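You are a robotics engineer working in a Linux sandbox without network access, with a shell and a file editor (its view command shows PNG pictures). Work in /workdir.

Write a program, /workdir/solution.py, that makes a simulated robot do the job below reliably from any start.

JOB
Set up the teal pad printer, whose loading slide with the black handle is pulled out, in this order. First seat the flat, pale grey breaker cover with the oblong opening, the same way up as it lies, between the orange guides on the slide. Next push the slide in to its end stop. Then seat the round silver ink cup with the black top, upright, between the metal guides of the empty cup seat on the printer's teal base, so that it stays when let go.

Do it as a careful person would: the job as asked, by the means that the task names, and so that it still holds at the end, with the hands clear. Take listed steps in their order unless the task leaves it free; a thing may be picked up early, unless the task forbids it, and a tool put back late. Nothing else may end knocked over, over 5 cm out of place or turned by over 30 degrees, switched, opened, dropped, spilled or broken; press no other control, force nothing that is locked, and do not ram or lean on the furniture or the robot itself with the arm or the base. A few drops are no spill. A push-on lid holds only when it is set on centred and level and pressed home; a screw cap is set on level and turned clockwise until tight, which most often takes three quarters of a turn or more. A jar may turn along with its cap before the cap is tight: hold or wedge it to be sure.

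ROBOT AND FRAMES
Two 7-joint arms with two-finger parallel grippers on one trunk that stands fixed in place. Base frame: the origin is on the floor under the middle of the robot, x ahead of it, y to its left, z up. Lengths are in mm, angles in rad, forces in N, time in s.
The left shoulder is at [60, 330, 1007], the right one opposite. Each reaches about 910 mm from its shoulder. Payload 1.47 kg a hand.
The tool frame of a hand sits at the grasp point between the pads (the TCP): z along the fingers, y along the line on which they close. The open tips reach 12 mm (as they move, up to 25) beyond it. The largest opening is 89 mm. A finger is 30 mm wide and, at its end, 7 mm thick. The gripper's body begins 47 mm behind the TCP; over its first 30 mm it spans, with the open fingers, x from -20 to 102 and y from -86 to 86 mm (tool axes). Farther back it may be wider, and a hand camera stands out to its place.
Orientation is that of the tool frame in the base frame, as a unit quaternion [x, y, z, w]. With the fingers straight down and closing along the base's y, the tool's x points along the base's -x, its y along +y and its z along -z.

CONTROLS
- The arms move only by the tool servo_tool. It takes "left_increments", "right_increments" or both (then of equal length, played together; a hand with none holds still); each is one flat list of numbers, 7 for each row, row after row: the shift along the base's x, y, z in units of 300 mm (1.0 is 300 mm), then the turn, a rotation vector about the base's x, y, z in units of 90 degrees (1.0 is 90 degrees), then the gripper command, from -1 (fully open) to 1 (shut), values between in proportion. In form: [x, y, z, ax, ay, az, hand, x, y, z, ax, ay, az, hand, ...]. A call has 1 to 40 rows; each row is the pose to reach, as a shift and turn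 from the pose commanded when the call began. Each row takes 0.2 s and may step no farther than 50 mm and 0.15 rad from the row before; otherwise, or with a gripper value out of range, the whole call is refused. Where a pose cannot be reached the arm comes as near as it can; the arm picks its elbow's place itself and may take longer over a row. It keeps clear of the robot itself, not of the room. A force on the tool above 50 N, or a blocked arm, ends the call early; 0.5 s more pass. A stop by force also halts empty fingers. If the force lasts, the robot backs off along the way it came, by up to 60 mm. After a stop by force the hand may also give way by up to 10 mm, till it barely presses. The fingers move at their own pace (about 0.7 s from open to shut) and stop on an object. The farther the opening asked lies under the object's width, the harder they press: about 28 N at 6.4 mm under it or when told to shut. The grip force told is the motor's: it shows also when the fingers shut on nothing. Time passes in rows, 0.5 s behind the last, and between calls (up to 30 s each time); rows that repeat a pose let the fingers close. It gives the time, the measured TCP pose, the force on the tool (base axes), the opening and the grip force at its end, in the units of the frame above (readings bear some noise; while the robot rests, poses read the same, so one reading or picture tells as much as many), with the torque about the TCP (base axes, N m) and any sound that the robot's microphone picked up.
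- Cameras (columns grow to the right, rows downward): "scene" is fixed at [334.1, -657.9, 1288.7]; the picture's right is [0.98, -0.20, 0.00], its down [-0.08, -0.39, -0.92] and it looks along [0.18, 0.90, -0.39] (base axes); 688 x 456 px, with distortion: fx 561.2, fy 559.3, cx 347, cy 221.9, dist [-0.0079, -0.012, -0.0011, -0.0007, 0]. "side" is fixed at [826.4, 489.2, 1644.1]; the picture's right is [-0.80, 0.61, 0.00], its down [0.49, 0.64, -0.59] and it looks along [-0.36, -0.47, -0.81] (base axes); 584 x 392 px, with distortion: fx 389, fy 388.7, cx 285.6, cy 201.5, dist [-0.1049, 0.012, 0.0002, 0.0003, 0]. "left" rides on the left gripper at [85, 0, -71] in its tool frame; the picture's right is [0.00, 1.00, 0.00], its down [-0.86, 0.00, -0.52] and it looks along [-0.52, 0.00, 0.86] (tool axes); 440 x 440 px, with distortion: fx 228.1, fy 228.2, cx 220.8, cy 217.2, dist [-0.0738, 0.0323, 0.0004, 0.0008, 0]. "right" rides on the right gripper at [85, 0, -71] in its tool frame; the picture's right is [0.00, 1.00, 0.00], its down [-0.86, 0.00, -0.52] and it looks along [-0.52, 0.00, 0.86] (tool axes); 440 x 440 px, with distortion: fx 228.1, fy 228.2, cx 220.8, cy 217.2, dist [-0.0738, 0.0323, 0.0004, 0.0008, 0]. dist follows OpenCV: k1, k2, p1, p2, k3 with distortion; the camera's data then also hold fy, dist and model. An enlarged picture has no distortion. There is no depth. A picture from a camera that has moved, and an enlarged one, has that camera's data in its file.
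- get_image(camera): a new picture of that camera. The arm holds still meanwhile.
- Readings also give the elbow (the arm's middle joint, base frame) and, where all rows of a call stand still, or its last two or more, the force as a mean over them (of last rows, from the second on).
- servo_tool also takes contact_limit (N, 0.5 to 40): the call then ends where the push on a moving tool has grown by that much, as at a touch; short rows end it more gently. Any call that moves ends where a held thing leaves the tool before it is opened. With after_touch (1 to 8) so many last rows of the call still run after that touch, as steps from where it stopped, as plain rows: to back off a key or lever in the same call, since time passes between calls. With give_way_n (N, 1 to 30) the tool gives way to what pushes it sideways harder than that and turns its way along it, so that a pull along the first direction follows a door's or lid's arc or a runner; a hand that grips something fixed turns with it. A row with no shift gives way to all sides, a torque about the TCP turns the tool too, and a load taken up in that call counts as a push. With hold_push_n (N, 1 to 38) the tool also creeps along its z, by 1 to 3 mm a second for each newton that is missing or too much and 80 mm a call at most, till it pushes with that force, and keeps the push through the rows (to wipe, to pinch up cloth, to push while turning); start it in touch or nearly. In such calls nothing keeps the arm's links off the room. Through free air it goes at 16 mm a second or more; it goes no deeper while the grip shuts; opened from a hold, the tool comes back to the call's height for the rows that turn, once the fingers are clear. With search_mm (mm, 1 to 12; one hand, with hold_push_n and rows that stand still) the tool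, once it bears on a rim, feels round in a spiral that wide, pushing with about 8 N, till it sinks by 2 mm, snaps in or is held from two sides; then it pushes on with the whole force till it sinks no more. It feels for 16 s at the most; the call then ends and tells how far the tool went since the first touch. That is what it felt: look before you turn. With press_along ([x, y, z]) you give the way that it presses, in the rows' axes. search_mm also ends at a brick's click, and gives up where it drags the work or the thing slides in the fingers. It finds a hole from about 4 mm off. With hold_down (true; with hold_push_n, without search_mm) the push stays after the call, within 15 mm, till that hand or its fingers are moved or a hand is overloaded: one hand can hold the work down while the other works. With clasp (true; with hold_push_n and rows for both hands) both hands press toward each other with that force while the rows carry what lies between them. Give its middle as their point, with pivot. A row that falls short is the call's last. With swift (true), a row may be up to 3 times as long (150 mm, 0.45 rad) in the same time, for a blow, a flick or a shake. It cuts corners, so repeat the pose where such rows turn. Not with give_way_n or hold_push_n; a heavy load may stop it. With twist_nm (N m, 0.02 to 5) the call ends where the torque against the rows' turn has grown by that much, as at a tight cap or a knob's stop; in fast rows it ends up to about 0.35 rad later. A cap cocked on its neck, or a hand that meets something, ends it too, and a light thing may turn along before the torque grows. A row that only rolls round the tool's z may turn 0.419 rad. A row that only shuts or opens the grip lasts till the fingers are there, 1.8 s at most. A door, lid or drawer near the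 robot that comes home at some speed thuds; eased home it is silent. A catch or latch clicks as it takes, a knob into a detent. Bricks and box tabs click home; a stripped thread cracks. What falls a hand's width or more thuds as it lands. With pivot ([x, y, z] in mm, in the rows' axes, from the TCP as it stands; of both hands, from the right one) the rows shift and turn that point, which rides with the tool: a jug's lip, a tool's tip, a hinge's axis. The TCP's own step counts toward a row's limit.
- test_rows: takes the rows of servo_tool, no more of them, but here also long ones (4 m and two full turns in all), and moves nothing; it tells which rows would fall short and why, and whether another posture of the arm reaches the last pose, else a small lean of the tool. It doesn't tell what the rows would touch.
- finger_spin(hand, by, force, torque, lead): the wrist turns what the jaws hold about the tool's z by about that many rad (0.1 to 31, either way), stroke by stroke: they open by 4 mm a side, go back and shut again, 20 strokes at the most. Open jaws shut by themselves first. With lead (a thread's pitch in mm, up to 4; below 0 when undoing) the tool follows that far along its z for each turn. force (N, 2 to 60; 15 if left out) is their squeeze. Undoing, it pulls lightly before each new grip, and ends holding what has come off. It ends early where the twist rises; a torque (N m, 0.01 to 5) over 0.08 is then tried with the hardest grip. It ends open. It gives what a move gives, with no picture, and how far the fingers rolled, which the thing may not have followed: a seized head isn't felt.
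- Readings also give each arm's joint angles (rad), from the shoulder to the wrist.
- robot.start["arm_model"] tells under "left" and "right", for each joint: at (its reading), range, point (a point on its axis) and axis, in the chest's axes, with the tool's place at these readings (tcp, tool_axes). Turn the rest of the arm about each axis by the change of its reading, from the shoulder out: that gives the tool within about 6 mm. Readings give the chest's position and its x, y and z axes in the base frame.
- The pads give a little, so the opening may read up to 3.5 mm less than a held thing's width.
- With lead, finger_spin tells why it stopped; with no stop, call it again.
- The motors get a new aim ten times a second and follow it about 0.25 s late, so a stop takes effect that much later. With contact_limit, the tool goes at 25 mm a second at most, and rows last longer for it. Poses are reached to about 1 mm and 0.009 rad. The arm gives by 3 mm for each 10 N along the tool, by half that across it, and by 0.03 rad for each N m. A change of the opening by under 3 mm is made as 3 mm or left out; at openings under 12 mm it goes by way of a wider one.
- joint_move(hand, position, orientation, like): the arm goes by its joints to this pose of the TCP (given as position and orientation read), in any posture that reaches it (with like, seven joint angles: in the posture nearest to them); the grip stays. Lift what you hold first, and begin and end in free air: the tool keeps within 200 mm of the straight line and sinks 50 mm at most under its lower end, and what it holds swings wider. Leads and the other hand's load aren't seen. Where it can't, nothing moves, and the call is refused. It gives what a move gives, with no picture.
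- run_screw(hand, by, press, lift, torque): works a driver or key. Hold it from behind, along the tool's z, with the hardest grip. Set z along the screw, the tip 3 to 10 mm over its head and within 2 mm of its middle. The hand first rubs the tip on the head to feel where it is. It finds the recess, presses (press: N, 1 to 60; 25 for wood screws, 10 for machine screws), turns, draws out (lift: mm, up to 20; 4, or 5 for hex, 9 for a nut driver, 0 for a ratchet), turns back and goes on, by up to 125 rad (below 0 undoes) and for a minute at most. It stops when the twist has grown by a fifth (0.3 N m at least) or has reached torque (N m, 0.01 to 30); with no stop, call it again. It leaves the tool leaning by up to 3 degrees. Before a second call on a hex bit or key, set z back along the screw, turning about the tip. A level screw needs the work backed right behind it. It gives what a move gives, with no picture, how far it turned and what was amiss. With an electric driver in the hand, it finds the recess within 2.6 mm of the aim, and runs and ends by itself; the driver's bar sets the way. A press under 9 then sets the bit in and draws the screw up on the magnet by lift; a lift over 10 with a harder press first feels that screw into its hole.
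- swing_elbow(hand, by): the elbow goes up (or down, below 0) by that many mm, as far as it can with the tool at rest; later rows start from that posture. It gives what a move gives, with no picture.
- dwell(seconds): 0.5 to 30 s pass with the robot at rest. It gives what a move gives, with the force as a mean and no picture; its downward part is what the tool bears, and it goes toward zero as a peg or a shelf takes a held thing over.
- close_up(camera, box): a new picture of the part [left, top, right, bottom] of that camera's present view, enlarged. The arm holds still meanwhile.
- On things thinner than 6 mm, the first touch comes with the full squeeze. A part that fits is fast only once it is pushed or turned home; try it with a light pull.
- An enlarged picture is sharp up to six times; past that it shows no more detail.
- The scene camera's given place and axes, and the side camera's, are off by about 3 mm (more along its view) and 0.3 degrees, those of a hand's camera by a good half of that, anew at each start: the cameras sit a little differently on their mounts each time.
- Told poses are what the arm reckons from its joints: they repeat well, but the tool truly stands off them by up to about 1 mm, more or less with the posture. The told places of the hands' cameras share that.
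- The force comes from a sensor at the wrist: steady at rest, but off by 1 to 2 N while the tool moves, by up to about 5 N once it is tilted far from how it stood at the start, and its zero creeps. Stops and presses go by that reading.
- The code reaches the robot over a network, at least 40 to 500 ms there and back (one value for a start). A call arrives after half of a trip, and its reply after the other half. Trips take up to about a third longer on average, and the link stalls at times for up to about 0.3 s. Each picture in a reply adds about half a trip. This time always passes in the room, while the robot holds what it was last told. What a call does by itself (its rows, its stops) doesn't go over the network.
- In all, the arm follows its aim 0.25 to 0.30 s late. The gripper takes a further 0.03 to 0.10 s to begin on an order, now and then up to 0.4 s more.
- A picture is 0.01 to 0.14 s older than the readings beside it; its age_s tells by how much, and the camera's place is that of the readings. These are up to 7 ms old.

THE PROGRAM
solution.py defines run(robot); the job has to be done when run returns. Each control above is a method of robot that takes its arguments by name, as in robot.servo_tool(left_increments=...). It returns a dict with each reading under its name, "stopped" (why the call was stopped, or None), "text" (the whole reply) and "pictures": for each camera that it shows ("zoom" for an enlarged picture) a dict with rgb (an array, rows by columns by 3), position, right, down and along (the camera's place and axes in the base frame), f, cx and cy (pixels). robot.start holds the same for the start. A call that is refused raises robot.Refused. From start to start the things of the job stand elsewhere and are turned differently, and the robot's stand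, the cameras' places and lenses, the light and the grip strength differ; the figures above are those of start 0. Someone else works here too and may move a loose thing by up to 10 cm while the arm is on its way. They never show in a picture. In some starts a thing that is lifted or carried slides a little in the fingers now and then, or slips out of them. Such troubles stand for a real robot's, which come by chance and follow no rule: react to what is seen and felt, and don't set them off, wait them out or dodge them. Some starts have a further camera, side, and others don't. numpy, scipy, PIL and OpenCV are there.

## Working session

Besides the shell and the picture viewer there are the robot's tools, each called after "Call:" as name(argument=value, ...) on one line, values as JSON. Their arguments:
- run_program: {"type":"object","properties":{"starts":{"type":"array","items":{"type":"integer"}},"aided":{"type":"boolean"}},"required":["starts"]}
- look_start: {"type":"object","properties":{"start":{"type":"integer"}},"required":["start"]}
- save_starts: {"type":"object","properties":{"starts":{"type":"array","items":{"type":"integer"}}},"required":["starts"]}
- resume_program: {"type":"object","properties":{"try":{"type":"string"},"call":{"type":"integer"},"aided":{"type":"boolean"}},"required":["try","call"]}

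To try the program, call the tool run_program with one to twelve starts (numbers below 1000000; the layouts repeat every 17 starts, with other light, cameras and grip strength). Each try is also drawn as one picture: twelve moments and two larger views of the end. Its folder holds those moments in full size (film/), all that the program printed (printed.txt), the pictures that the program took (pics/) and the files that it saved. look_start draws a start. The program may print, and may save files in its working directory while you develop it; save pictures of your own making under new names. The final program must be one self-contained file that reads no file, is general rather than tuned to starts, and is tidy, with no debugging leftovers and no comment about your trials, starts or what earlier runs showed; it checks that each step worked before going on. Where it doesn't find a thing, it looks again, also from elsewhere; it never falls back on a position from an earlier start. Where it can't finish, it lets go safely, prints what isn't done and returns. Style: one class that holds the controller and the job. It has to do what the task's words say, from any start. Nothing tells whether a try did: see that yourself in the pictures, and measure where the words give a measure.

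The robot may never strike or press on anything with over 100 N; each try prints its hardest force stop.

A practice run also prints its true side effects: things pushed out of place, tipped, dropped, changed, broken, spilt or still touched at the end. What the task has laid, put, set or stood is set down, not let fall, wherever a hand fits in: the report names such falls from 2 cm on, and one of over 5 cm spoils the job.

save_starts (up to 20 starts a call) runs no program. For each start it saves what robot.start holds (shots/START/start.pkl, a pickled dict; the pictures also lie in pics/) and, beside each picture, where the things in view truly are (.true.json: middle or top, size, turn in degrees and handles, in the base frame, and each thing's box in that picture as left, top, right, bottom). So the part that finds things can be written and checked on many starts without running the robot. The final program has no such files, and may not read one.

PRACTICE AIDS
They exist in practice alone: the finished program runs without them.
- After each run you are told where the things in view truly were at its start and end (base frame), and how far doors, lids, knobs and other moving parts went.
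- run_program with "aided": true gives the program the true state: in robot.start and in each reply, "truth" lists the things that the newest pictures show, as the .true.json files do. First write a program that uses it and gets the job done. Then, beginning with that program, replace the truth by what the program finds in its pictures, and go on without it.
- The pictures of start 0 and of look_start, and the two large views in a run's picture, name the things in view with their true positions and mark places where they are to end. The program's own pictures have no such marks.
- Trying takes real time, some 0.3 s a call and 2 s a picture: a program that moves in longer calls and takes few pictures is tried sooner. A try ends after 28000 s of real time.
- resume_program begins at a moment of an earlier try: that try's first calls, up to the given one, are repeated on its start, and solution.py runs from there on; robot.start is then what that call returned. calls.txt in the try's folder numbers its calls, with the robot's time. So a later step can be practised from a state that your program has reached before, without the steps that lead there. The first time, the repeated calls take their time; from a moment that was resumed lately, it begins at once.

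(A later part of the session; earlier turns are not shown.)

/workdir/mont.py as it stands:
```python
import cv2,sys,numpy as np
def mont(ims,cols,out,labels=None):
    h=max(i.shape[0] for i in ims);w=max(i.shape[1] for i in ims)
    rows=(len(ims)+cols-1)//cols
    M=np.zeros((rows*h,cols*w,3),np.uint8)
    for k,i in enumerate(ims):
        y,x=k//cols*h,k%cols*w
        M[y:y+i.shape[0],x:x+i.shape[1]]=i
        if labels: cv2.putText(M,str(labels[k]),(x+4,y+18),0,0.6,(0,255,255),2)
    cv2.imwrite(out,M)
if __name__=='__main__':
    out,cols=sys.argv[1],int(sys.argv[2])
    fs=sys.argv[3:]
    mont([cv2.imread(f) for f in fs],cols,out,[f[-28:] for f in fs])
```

View /workdir/v/a.png

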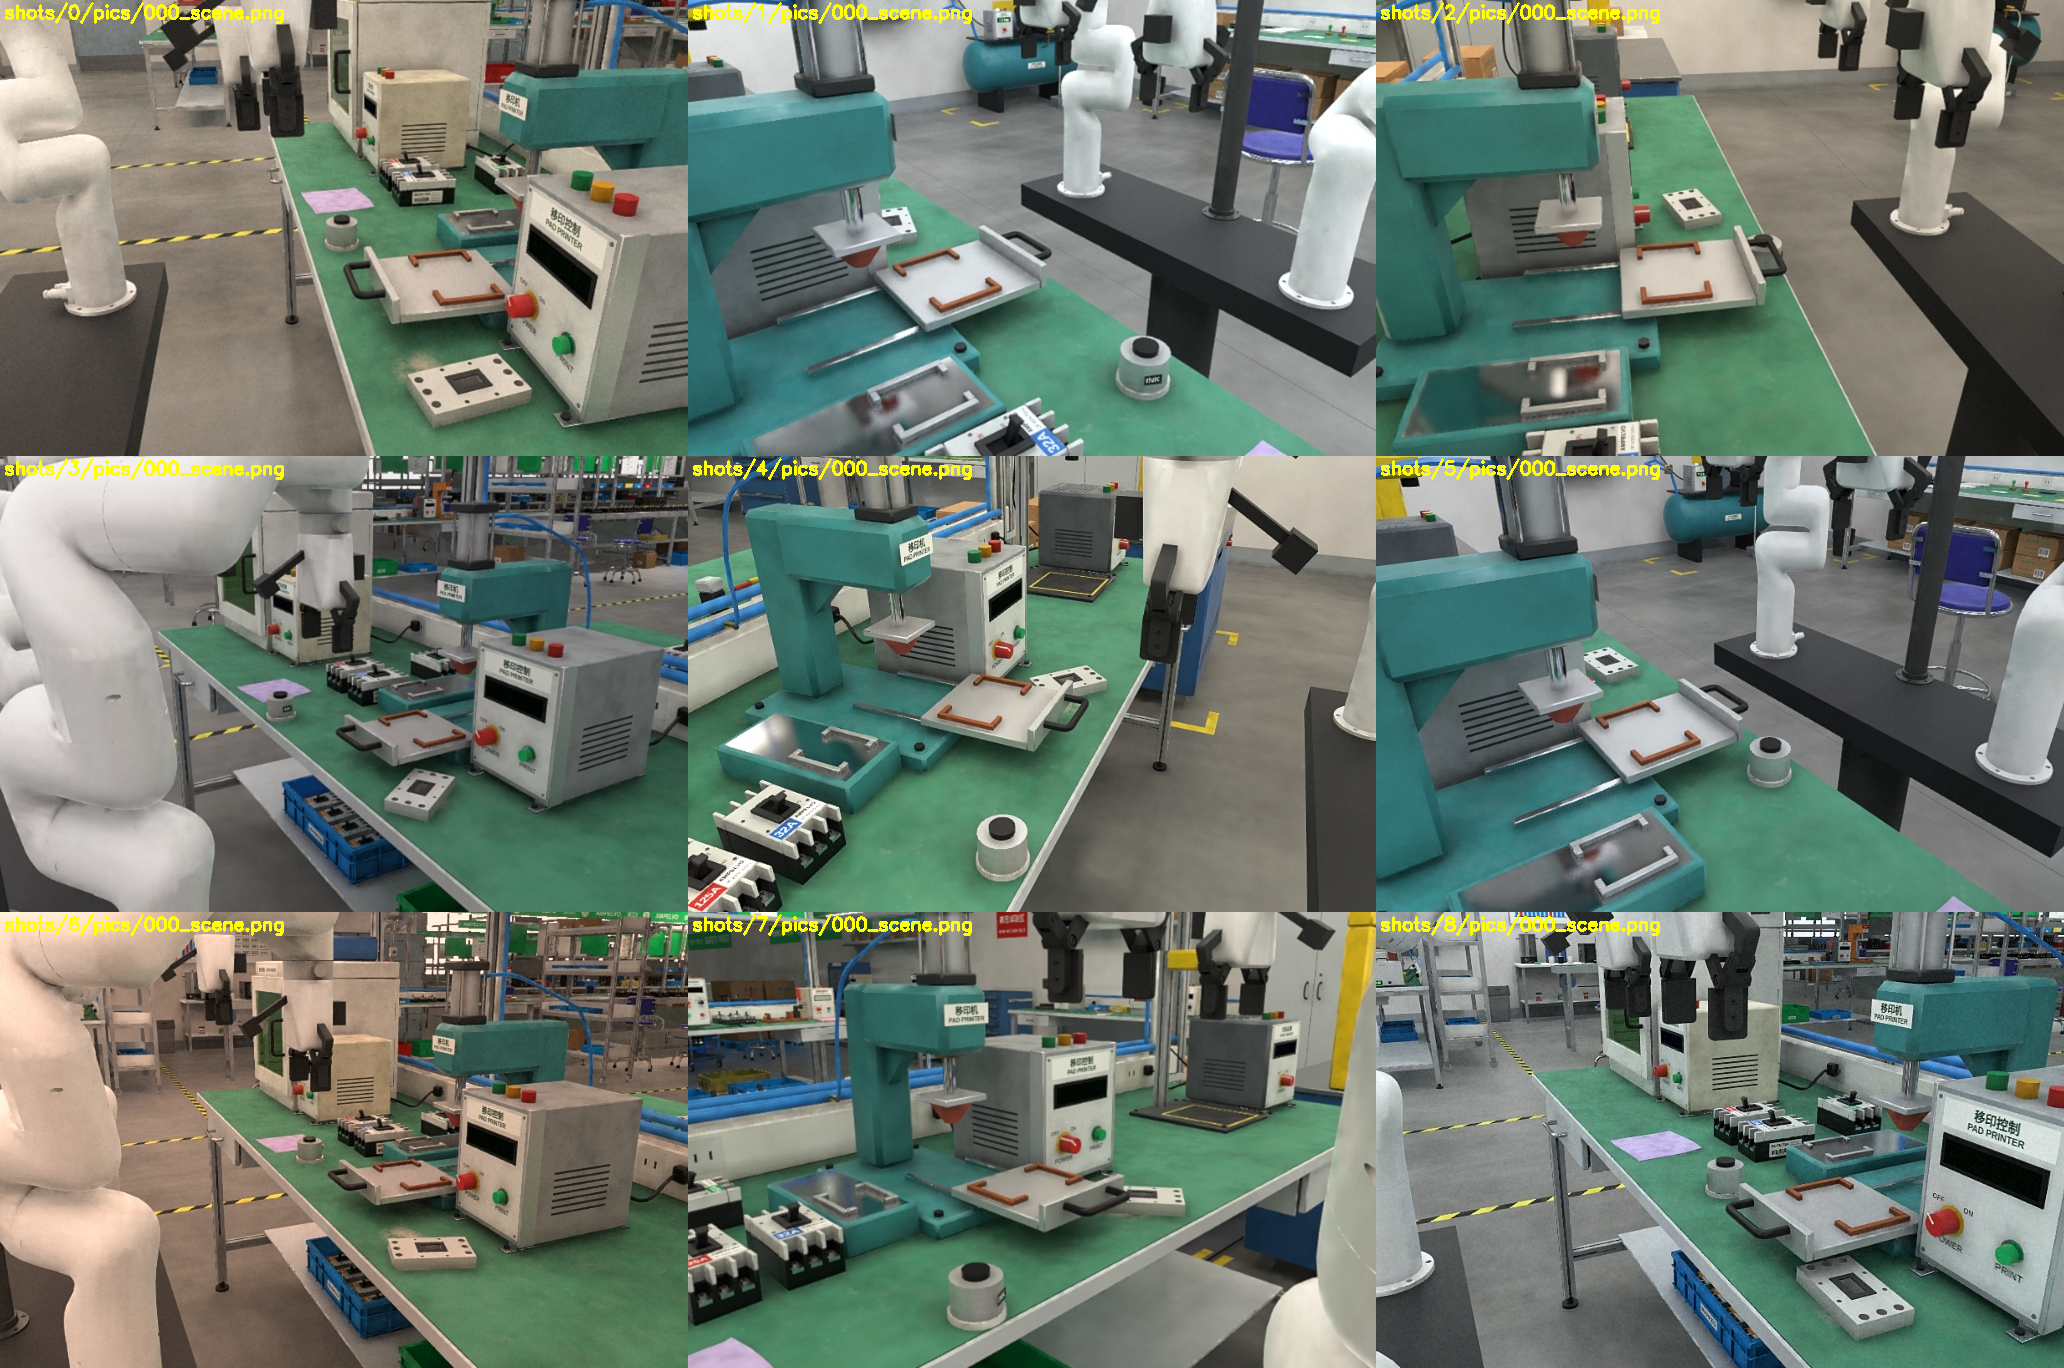

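View /workdir/v/b.png

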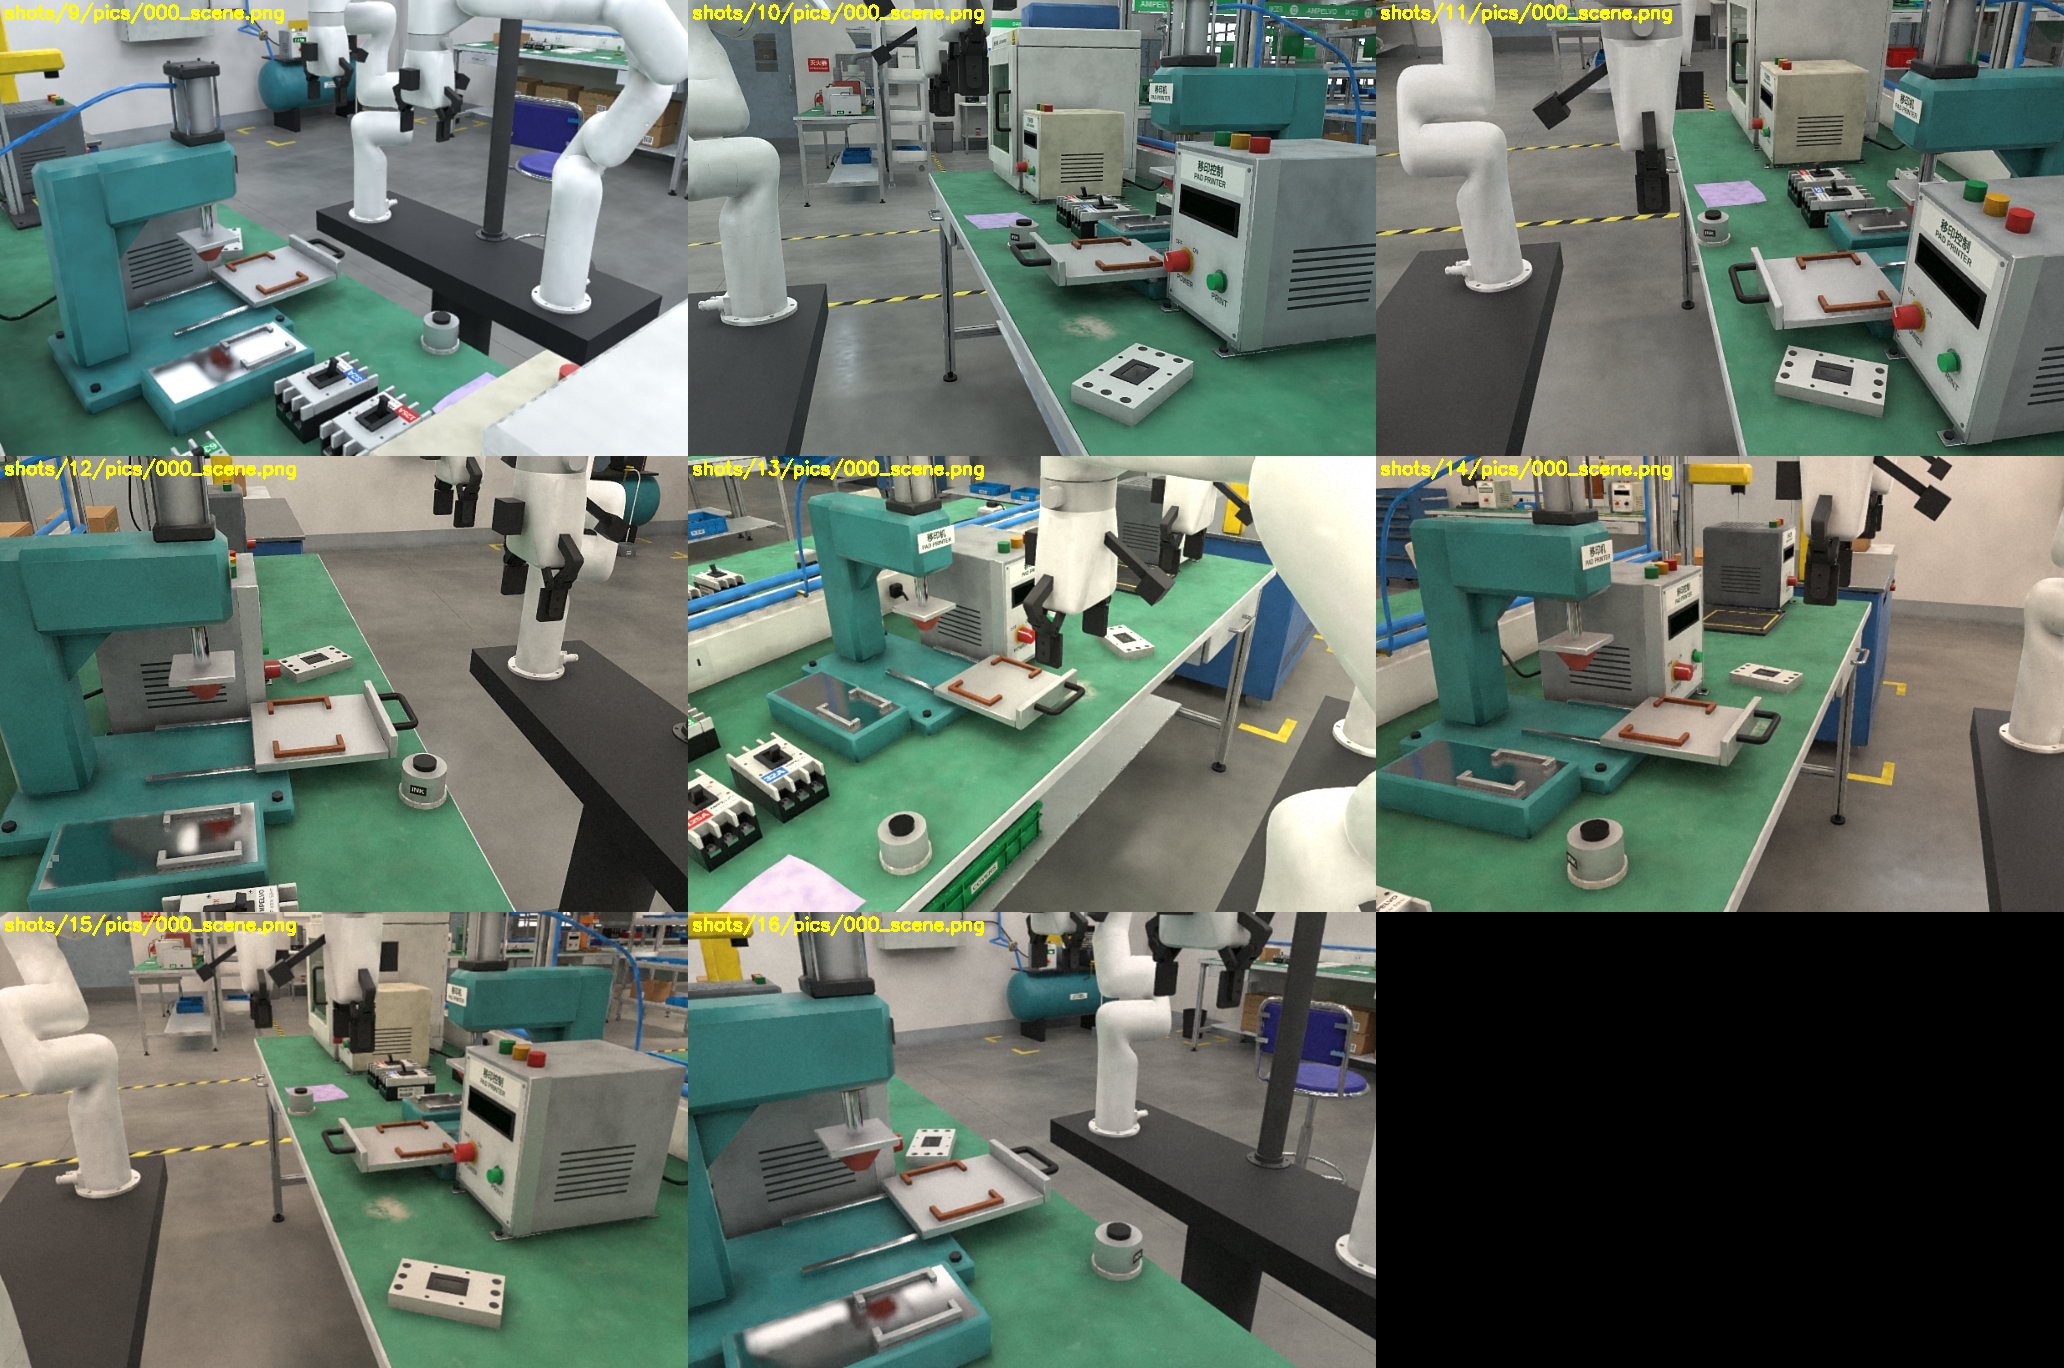

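```bash
cd /workdir; python3 mont.py v/a.png 4 $(for s in 0 1 2 3 4 5 6 7; do echo shots/$s/pics/000_right.png shots/$s/pics/000_left.png; done)
python3 mont.py v/b.png 4 $(for s in 8 9 10 11 12 13 14 15; do echo shots/$s/pics/000_right.png shots/$s/pics/000_left.png; done)
python3 - <<'E'
import pickle
for s in range(17):
    st=pickle.load(open(f'/workdir/shots/{s}/start.pkl','rb'))
    print(s,[(c,p['rgb'].shape[:2],p['f'],p['cx'],p['cy'],list(p.get('dist',[]))[:2],p.get('model')) for c,p in st['pictures'].items() if c in('left','right')], st['left_orientation'],st['right_orientation'])
E
```

```text
0 [('right', (440, 440), 228.1, 220.8, 217.2, [np.float64(-0.0738), np.float64(0.0323)], 'radial'), ('left', (440, 440), 228.1, 220.8, 217.2, [np.float64(-0.0738), np.float64(0.0323)], 'radial')] [0.0, 1.0, 0.001, -0.001] [0.0, 1.0, 0.0, 0.0]
1 [('right', (440, 440), 228.1, 220.8, 217.2, [np.float64(-0.0738), np.float64(0.0323)], 'radial'), ('left', (440, 440), 228.1, 220.8, 217.2, [np.float64(-0.0738), np.float64(0.0323)], 'radial')] [0.001, 1.0, 0.002, 0.0] [0.0, 1.0, 0.001, -0.001]
2 [('right', (440, 440), 228.1, 220.8, 217.2, [np.float64(-0.0738), np.float64(0.0323)], 'radial'), ('left', (440, 440), 228.1, 220.8, 217.2, [np.float64(-0.0738), np.float64(0.0323)], 'radial')] [0.001, 1.0, -0.001, 0.0] [-0.001, 1.0, 0.001, 0.0]
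3 [('right', (440, 440), 228.1, 220.8, 217.2, [np.float64(-0.0738), np.float64(0.0323)], 'radial'), ('left', (440, 440), 228.1, 220.8, 217.2, [np.float64(-0.0738), np.float64(0.0323)], 'radial')] [0.0, 1.0, 0.0, 0.0] [0.0, 1.0, 0.0, 0.0]
4 [('right', (440, 440), 228.1, 220.8, 217.2, [np.float64(-0.0738), np.float64(0.0323)], 'radial'), ('left', (440, 440), 228.1, 220.8, 217.2, [np.float64(-0.0738), np.float64(0.0323)], 'radial')] [0.001, 1.0, 0.0, -0.001] [0.0, 1.0, 0.0, 0.0]
5 [('right', (440, 440), 228.1, 220.8, 217.2, [np.float64(-0.0738), np.float64(0.0323)], 'radial'), ('left', (440, 440), 228.1, 220.8, 217.2, [np.float64(-0.0738), np.float64(0.0323)], 'radial')] [0.0, 1.0, 0.0, 0.0] [0.0, 1.0, 0.0, 0.0]
6 [('right', (440, 440), 228.1, 220.8, 217.2, [np.float64(-0.0738), np.float64(0.0323)], 'radial'), ('left', (440, 440), 228.1, 220.8, 217.2, [np.float64(-0.0738), np.float64(0.0323)], 'radial')] [0.001, 1.0, -0.001, -0.001] [0.0, 1.0, 0.0, 0.0]
7 [('right', (440, 440), 228.1, 220.8, 217.2, [np.float64(-0.0738), np.float64(0.0323)], 'radial'), ('left', (440, 440), 228.1, 220.8, 217.2, [np.float64(-0.0738), np.float64(0.0323)], 'radial')] [0.0, 1.0, -0.001, 0.0] [0.0, 1.0, 0.0, 0.001]
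8 [('right', (440, 440), 228.1, 220.8, 217.2, [np.float64(-0.0738), np.float64(0.0323)], 'radial'), ('left', (440, 440), 228.1, 220.8, 217.2, [np.float64(-0.0738), np.float64(0.0323)], 'radial')] [0.0, 1.0, 0.0, -0.001] [0.0, 1.0, 0.0, 0.0]
9 [('right', (440, 440), 228.1, 220.8, 217.2, [np.float64(-0.0738), np.float64(0.0323)], 'radial'), ('left', (440, 440), 228.1, 220.8, 217.2, [np.float64(-0.0738), np.float64(0.0323)], 'radial')] [0.0, 1.0, 0.0, 0.0] [0.0, 1.0, -0.001, 0.0]
10 [('right', (440, 440), 228.1, 220.8, 217.2, [np.float64(-0.0738), np.float64(0.0323)], 'radial'), ('left', (440, 440), 228.1, 220.8, 217.2, [np.float64(-0.0738), np.float64(0.0323)], 'radial')] [0.001, 1.0, 0.0, 0.0] [-0.001, 1.0, 0.001, 0.001]
11 [('right', (440, 440), 228.1, 220.8, 217.2, [np.float64(-0.0738), np.float64(0.0323)], 'radial'), ('left', (440, 440), 228.1, 220.8, 217.2, [np.float64(-0.0738), np.float64(0.0323)], 'radial')] [0.0, 1.0, 0.0, 0.0] [0.001, 1.0, 0.0, 0.0]
12 [('right', (440, 440), 228.1, 220.8, 217.2, [np.float64(-0.0738), np.float64(0.0323)], 'radial'), ('left', (440, 440), 228.1, 220.8, 217.2, [np.float64(-0.0738), np.float64(0.0323)], 'radial')] [0.0, 1.0, 0.0, 0.0] [0.001, 1.0, 0.001, -0.001]
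13 [('right', (440, 440), 228.1, 220.8, 217.2, [np.float64(-0.0738), np.float64(0.0323)], 'radial'), ('left', (440, 440), 228.1, 220.8, 217.2, [np.float64(-0.0738), np.float64(0.0323)], 'radial')] [0.001, 1.0, 0.0, 0.0] [0.0, 1.0, 0.0, 0.0]
14 [('right', (440, 440), 228.1, 220.8, 217.2, [np.float64(-0.0738), np.float64(0.0323)], 'radial'), ('left', (440, 440), 228.1, 220.8, 217.2, [np.float64(-0.0738), np.float64(0.0323)], 'radial')] [0.0, 1.0, 0.0, 0.001] [0.001, 1.0, 0.0, 0.0]
15 [('right', (440, 440), 228.1, 220.8, 217.2, [np.float64(-0.0738), np.float64(0.0323)], 'radial'), ('left', (440, 440), 228.1, 220.8, 217.2, [np.float64(-0.0738), np.float64(0.0323)], 'radial')] [0.0, 1.0, 0.0, 0.0] [0.0, 1.0, 0.0, 0.0]
16 [('right', (440, 440), 228.1, 220.8, 217.2, [np.float64(-0.0738), np.float64(0.0323)], 'radial'), ('left', (440, 440), 228.1, 220.8, 217.2, [np.float64(-0.0738), np.float64(0.0323)], 'radial')] [0.001, 1.0, 0.001, 0.0] [0.0, 1.0, 0.001, 0.001]
```

View /workdir/v/a.png

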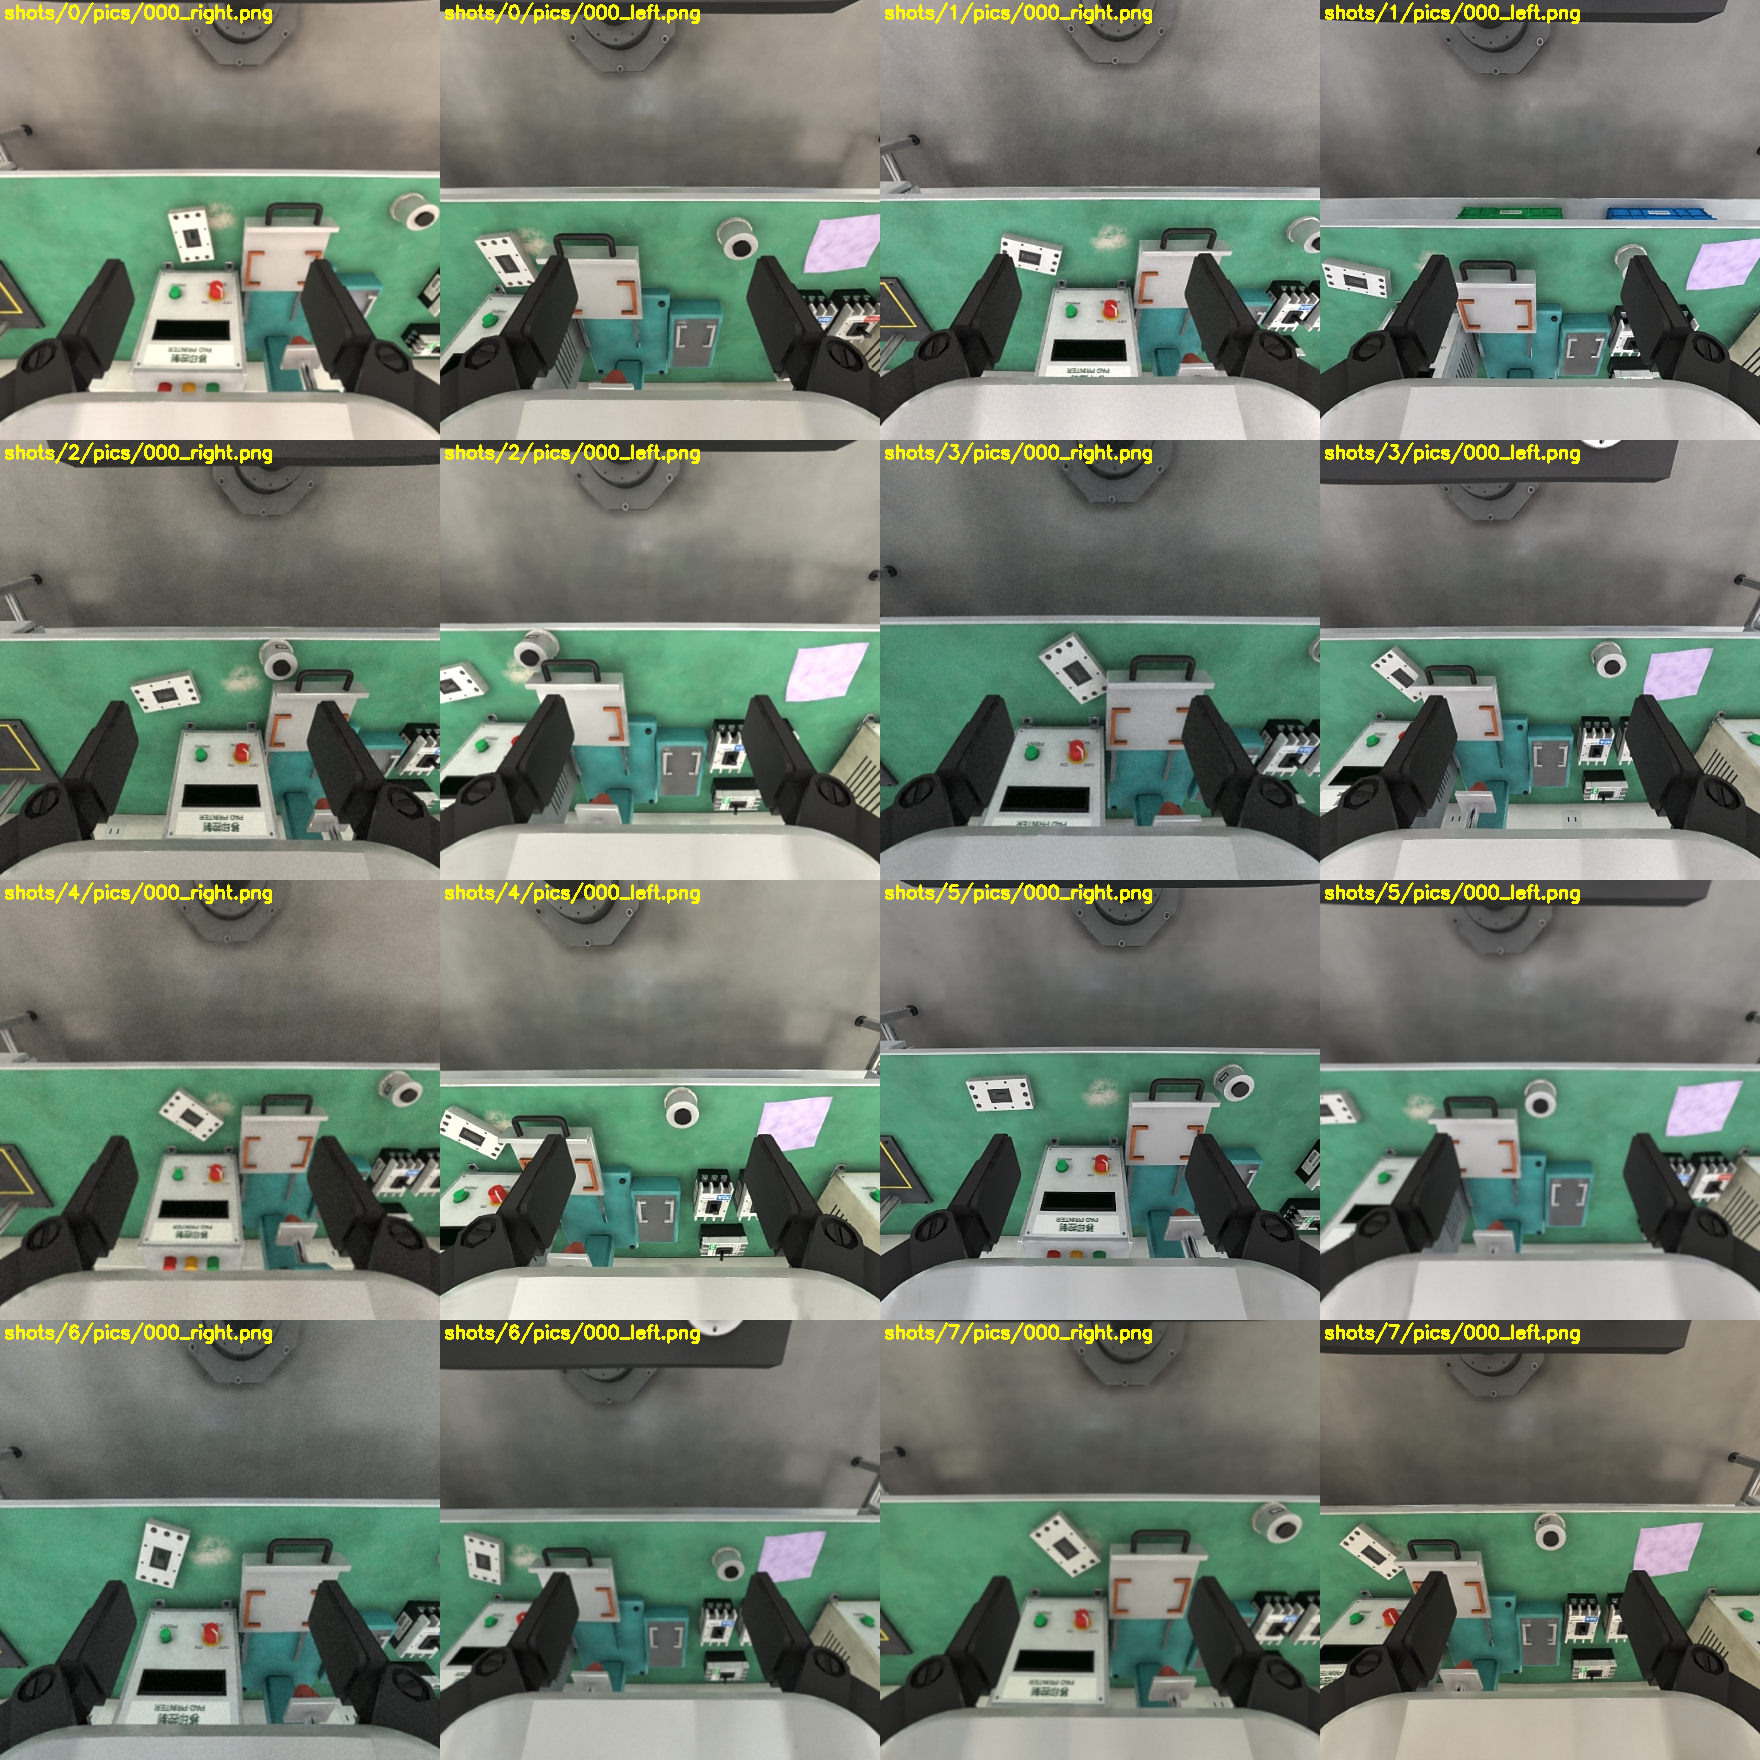

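View /workdir/v/b.png

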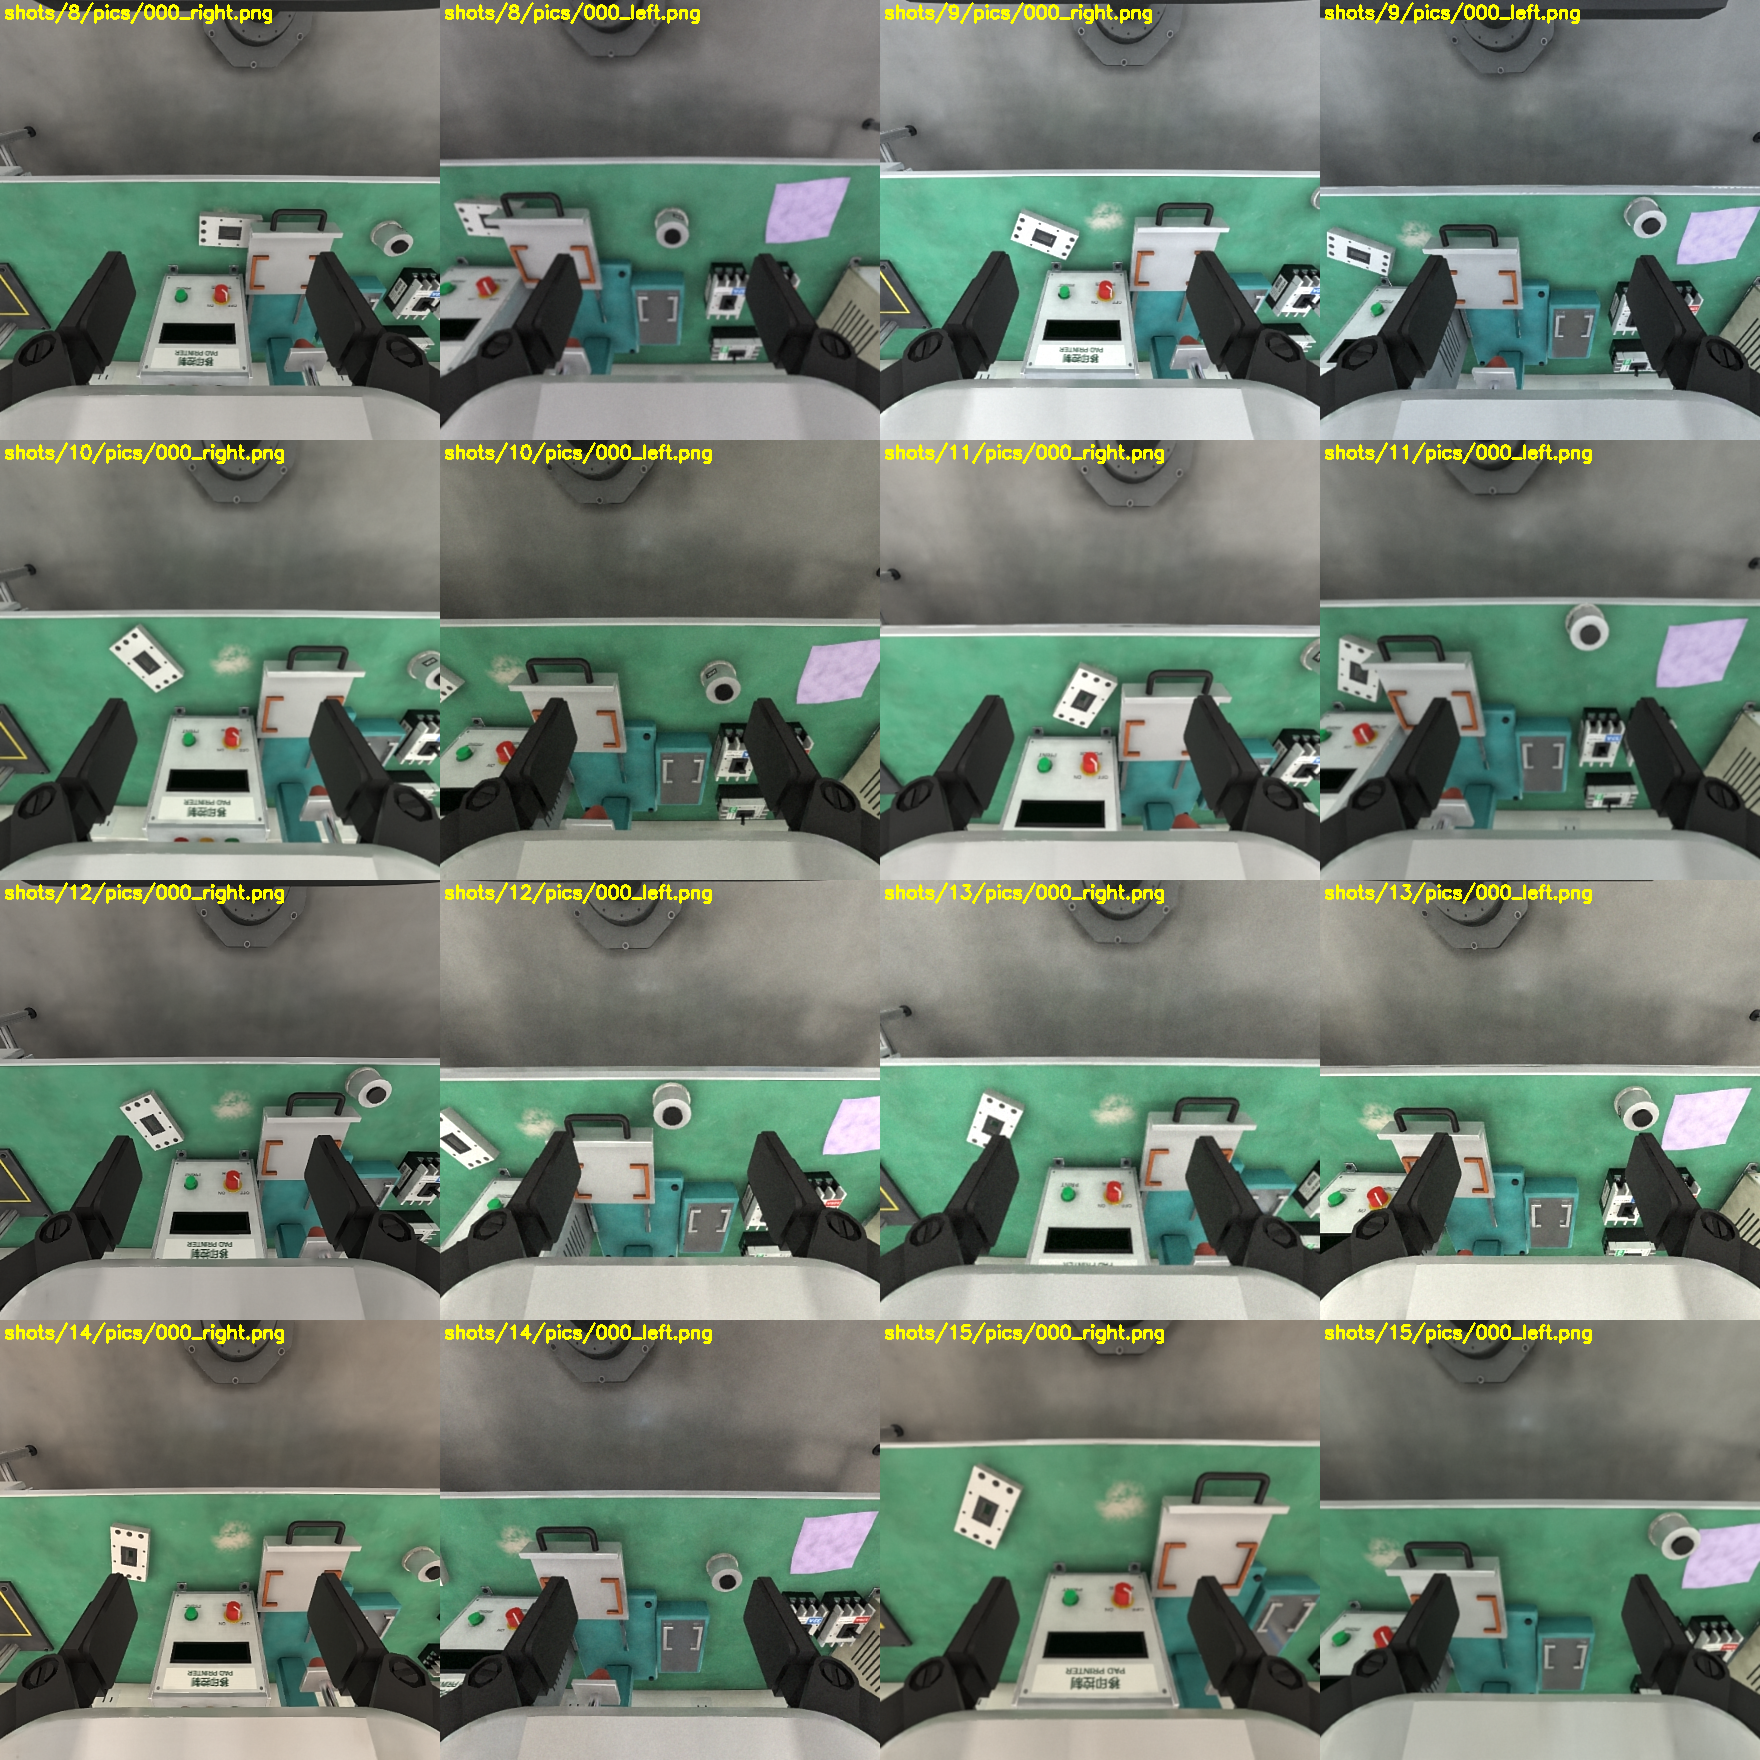

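```bash
cd /workdir; cat > base.txt <<'E'
import numpy as np, cv2, pickle
from scipy.spatial.transform import Rotation as Rot
DOWN = Rot.from_quat([0,1,0,0])
def ori(yaw=0, tilt=0, head=0):
    return Rot.from_euler('z',head,degrees=True)*Rot.from_euler('y',-tilt,degrees=True)*Rot.from_euler('z',yaw,degrees=True)*DOWN
class C:
    def __init__(s, robot):
        s.r=robot; s.st=dict(robot.start); s.grip={'left':-1,'right':-1}; s.n=0
    def pose(s,h):
        return np.array(s.st[h+'_position'],float), Rot.from_quat(s.st[h+'_orientation'])
    def rows(s,h,p,R,step=40,rv=None):
        p0,R0=s.pose(h)
        d=np.array(p,float)-p0
        if rv is None: rv=(R*R0.inv()).as_rotvec()
        n=int(max(1,np.ceil(np.linalg.norm(d)/step),np.ceil(np.linalg.norm(rv)/0.13)))
        rows=[]
        for k in list(range(1,n+1))+[n]:
            rows+=list(d*k/n/300)+list(rv*k/n/(np.pi/2))+[s.grip[h]]
        return [float(x) for x in rows]
    def move(s,h,p,R,step=40,rv=None,**kw):
        r=s.r.servo_tool(**{h+'_increments':s.rows(h,p,R,step,rv)},**kw)
        s.st.update(r)
        p1,R1=s.pose(h)
        print(h,'to',np.round(p,1),'err',np.round(p1-p,1),round((R1*R.inv()).magnitude(),4),r['stopped'],s.st[h+'_ft_force'],s.st[h+'_joint angles'],list(r['pictures']))
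        return r
    def save(s,name,pic):
        pickle.dump((pic,{k:v for k,v in s.st.items() if k not in('pictures','arm_model')}),open(name+'.pkl','wb'))
    def snap(s,cam,name):
        r=s.r.get_image(camera=cam); p=r['pictures'][cam]; s.save(name,p); return p
    def zoom(s,cam,box,name):
        r=s.r.close_up(camera=cam,box=[int(b) for b in box]); p=r['pictures']['zoom']; s.save(name,p); return p
def proj(p,X):
    d=np.array(X,float)-p['position']
    return np.array([d@p['right']/(d@p['along'])*p['f']+p['cx'],d@p['down']/(d@p['along'])*p['f']+p['cy']])
def truth(robot):
    return {t['name']:t for t in robot.start['truth']}
E
cp base.txt solution.py; cat >> solution.py <<'E'
def run(robot):
    c=C(robot)
    print(type(robot.start['truth']), robot.start['truth'])
    r=c.move('right',[600,-148,1000],ori())
    print(r['text']); print({k:v for k,v in r.items() if k not in('pictures','text')})
    p=c.snap('right','cover_a')
    u=proj(p,[588,-148,835]); z=c.zoom('right',[u[0]-55,u[1]-55,u[0]+55,u[1]+55],'cover_z')
    print({k:(v if k!='rgb' else v.shape) for k,v in z.items()})
    z=c.zoom('right',[0,0,440,440],'cover_full')
    print({k:(v if k!='rgb' else v.shape) for k,v in z.items()})
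    c.move('left',[400,350,1100],ori())
    c.move('right',[600,-100,1050],ori())
    c.move('right',[620,44,1020],ori())
    p=c.snap('right','fix_a')
    u=proj(p,[640,44,880]); c.zoom('right',[u[0]-80,u[1]-80,u[0]+80,u[1]+80],'fix_z')
    u=proj(p,[500,44,880]); c.zoom('right',[u[0]-110,max(0,u[1]-110),u[0]+110,u[1]+110],'handle_z')
    c.move('right',[620,44,1020],ori(90))
    p=c.snap('right','fix_b')
    u=proj(p,[640,44,880]); c.zoom('right',[u[0]-80,u[1]-80,u[0]+80,u[1]+80],'fix_bz')
    c.move('right',[620,44,1020],ori(0))
    c.move('right',[620,44,1020],ori(-90))
    p=c.snap('right','fix_c')
    u=proj(p,[640,44,880]); c.zoom('right',[u[0]-80,u[1]-80,u[0]+80,u[1]+80],'fix_cz')
    c.move('right',[450,-200,1100],ori(0))
    c.move('left',[480,311,960],ori(0,15))
    p=c.snap('left','cup_a')
    u=proj(p,[519,311,850]); c.zoom('left',[u[0]-55,u[1]-55,u[0]+55,u[1]+55],'cup_z')
    c.move('left',[740,260,980],ori(0,25))
    p=c.snap('left','seat_a')
    u=proj(p,[780,250,870]); c.zoom('left',[u[0]-70,u[1]-70,u[0]+70,u[1]+70],'seat_z')
    c.move('left',[550,300,1050],ori(0,0))
    c.move('left',[550,300,1050],ori(-90,0))
    c.move('left',[550,300,1050],ori(-179,0))
    c.move('left',[720,260,1000],ori(180,30))
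    p=c.snap('left','seat_b')
    u=proj(p,[780,250,870]); c.zoom('left',[u[0]-70,u[1]-70,u[0]+70,u[1]+70],'seat_bz')
    c.snap('scene','sc'); c.snap('side','sd')
E
```

```text
(no output)
```

Call:
run_program(starts=[0], aided=true)

```text
start 0: the program ran to its end; ended at 34 s after 32 calls; force stops 0; side effects: none; picture: runs/002_start0/film.png
truly, at the start (base frame, mm): blank breaker cover middle [588.0, -148.0, 830.0], turned 98.0 degrees; pad printer fixture top [640.0, 44.0, 876.0], turned -90.0 degrees; pad printer loading slide middle [605.0, 44.0, 872.0], slid to 130.0 (shut 0.0, open 130.0); ink cup middle [519.0, 311.0, 848.0], turned 168.0 degrees; ink cup seat top [780.0, 250.0, 870.0], turned -90.0 degrees; pad printer power switch middle [675.0, -96.0, 905.0], turned to 0.0 degrees (shut 0.0, open 90.0); pad printer print button middle [681.0, -184.0, 905.0], slid to -0.0 (shut 0.0, open 2.0); pad printer printing pad middle [770.0, 80.0, 1000.0], slid to -0.0 (shut 0.0, open 70.0)
truly, at the end (base frame, mm): blank breaker cover middle [588.0, -148.0, 830.0], turned 98.0 degrees; pad printer fixture top [640.0, 44.0, 876.0], turned -90.0 degrees; pad printer loading slide middle [605.0, 44.0, 872.0], slid to 130.0 (shut 0.0, open 130.0); ink cup middle [519.0, 311.0, 848.0], turned 168.0 degrees; ink cup seat top [780.0, 250.0, 870.0], turned -90.0 degrees; pad printer print button middle [681.0, -184.0, 905.0], slid to -0.0 (shut 0.0, open 2.0); pad printer printing pad middle [770.0, 80.0, 1000.0], slid to -0.0 (shut 0.0, open 70.0); pad printer power switch middle [675.0, -96.0, 905.0], turned to 0.0 degrees (shut 0.0, open 90.0); thirty-two amp unmarked breaker handle middle [741.0, 512.0, 893.0], turned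 to -18.0 degrees (shut -18.0, open 18.0); lens cloth middle [554.0, 548.0, 821.0], its own corners [[476.0, 611.0, 824.0], [491.0, 474.0, 821.0], [628.0, 486.0, 824.0], [613.0, 623.0, 821.0]], 100% lying open; unmarked circuit breaker middle [750.0, 512.0, 852.0], turned -92.0 degrees; unmarked circuit breaker middle [750.0, 622.0, 852.0], turned -88.0 degrees
truly, parts that move: pad printer loading slide slides from 0 (shut) to 130 (open) mm: 130 at the start, 130 to 130 on the way, 130 at the end; pad printer power switch turns from 0 (shut) to 90 (open) degrees: 0 at the start, 0 to 0 on the way, 0 at the end; pad printer print button slides from 0 (shut) to 2 (open) mm: -0 at the start, -0 to -0 on the way, -0 at the end; pad printer printing pad slides from 0 (shut) to 70 (open) mm: -0 at the start, -0 to -0 on the way, -0 at the end; thirty-two amp unmarked breaker handle turns from -18 (shut) to 18 (open) degrees: -18 at the start, -18 to -18 on the way, -18 at the end; hundred twenty-five amp unmarked breaker handle turns from -18 (shut) to 18 (open) degrees: -18 at the start, -18 to -18 on the way, -18 at the end; sixty-three amp breaker handle turns from -18 (shut) to 18 (open) degrees: -18 at the start, -18 to -18 on the way, -18 at the end
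.0, 905.0]], 'moves': 'turns', 'axis': [1.0, 0.0, 0.0], 'pivot': [690.0, -96.0, 905.0], 'now': 0.0, 'shut_open': [0.0, 90.0]}, {'name': 'pad printer printing pad', 'centre': [770.0, 80.0, 1000.0], 'moves': 'slides', 'axis': [0.0, 0.0, -1.0], 'now': -0.0, 'shut_open': [0.0, 70.0]}]}
{'position': array([ 514.4, -148.4, 1070.7]), 'right': array([-6.0e-04,  1.0e+00,  1.6e-03]), 'down': array([ 8.554e-01, -3.000e-04,  5.182e-01]), 'along': array([ 0.5182,  0.0017, -0.8554]), 'f': 893.4, 'cx': 223.4, 'cy': 448.5, 'age_s': 0.034, 'rgb': (440, 440, 3)}
{'position': array([ 514.3, -148.4, 1070.7]), 'right': array([-5.0e-04,  1.0e+00,  1.6e-03]), 'down': array([ 8.554e-01, -4.000e-04,  5.180e-01]), 'along': array([ 0.518 ,  0.0016, -0.8554]), 'f': 218.6, 'cx': 221.3, 'cy': 217.3, 'age_s': 0.017, 'rgb': (440, 440, 3)}
left to [ 400  350 1100] err [-0.2  0.5  0. ] 0.0028 None [0.0, -0.1, 0.2] [0.913, -0.644, -0.667, 2.077, -0.38, 1.599, -2.8] []
right to [ 600 -100 1050] err [0.1 0.  0.2] 0.0 None [-0.1, -0.2, 0.0] [0.534, 0.403, -0.178, 1.279, 0.07, 1.466, -2.78] []
right to [ 620   44 1020] err [-1.  -0.1 -0.3] 0.0092 None [0.2, 0.0, -0.1] [0.702, 1.011, -0.553, 0.394, 0.473, 1.778, -2.649] []
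right to [ 620   44 1020] err [-1.1 -0.1 -0.2] 1.5688 None [0.3, 0.0, 0.0] [0.702, 1.009, -0.553, 0.396, 0.473, 1.778, -2.649] []
right to [ 620   44 1020] err [-1.1 -2.3 -0.5] 0.0057 None [0.0, -0.2, -0.1] [0.604, 0.963, -0.077, 0.438, 0.068, 1.74, -2.567] []
right to [ 620   44 1020] err [-1.1 -2.4 -0.8] 1.5668 None [0.0, -0.2, -0.1] [0.604, 0.963, -0.079, 0.438, 0.07, 1.74, -2.567] []
right to [ 450 -200 1100] err [-0.5 -0.1 -0.1] 0.0035 None [0.4, 0.2, -0.2] [0.642, -0.236, -0.274, 1.897, -0.066, 1.47, -2.758] []
left to [480 311 960] err [-0.5 -0.2  0.4] 0.0055 None [0.1, 0.1, -0.1] [0.944, -0.496, -0.831, 2.452, -0.539, 0.84, -2.683] []
left to [740 260 980] err [ 0.8  0.5 -0.8] 0.0043 None [-0.1, 0.2, -0.3] [0.279, 0.436, -0.199, 1.597, 0.051, 0.679, -3.06] []
left to [ 550  300 1050] err [-1.  -0.8  0.5] 0.004 None [0.0, 0.1, -0.2] [-0.524, 0.04, 0.6, 1.763, -0.023, 1.342, -3.06] []
left to [ 550  300 1050] err [-0.3  0.4 -1.9] 0.7258 None [-0.1, 0.6, -0.1] [-0.733, 1.576, 2.384, 1.63, -1.51, 2.382, -3.063] []
left to [ 550  300 1050] err [-0.6  0.2 -1.6] 2.281 None [0.0, 0.2, 0.0] [-0.733, 1.574, 2.382, 1.63, -1.508, 2.384, -3.061] []
left to [ 720  260 1000] err [-170.6   40.2   48.3] 2.3295 None [0.0, 0.3, 0.0] [-0.733, 1.574, 2.382, 1.63, -1.508, 2.384, -3.061] []
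```

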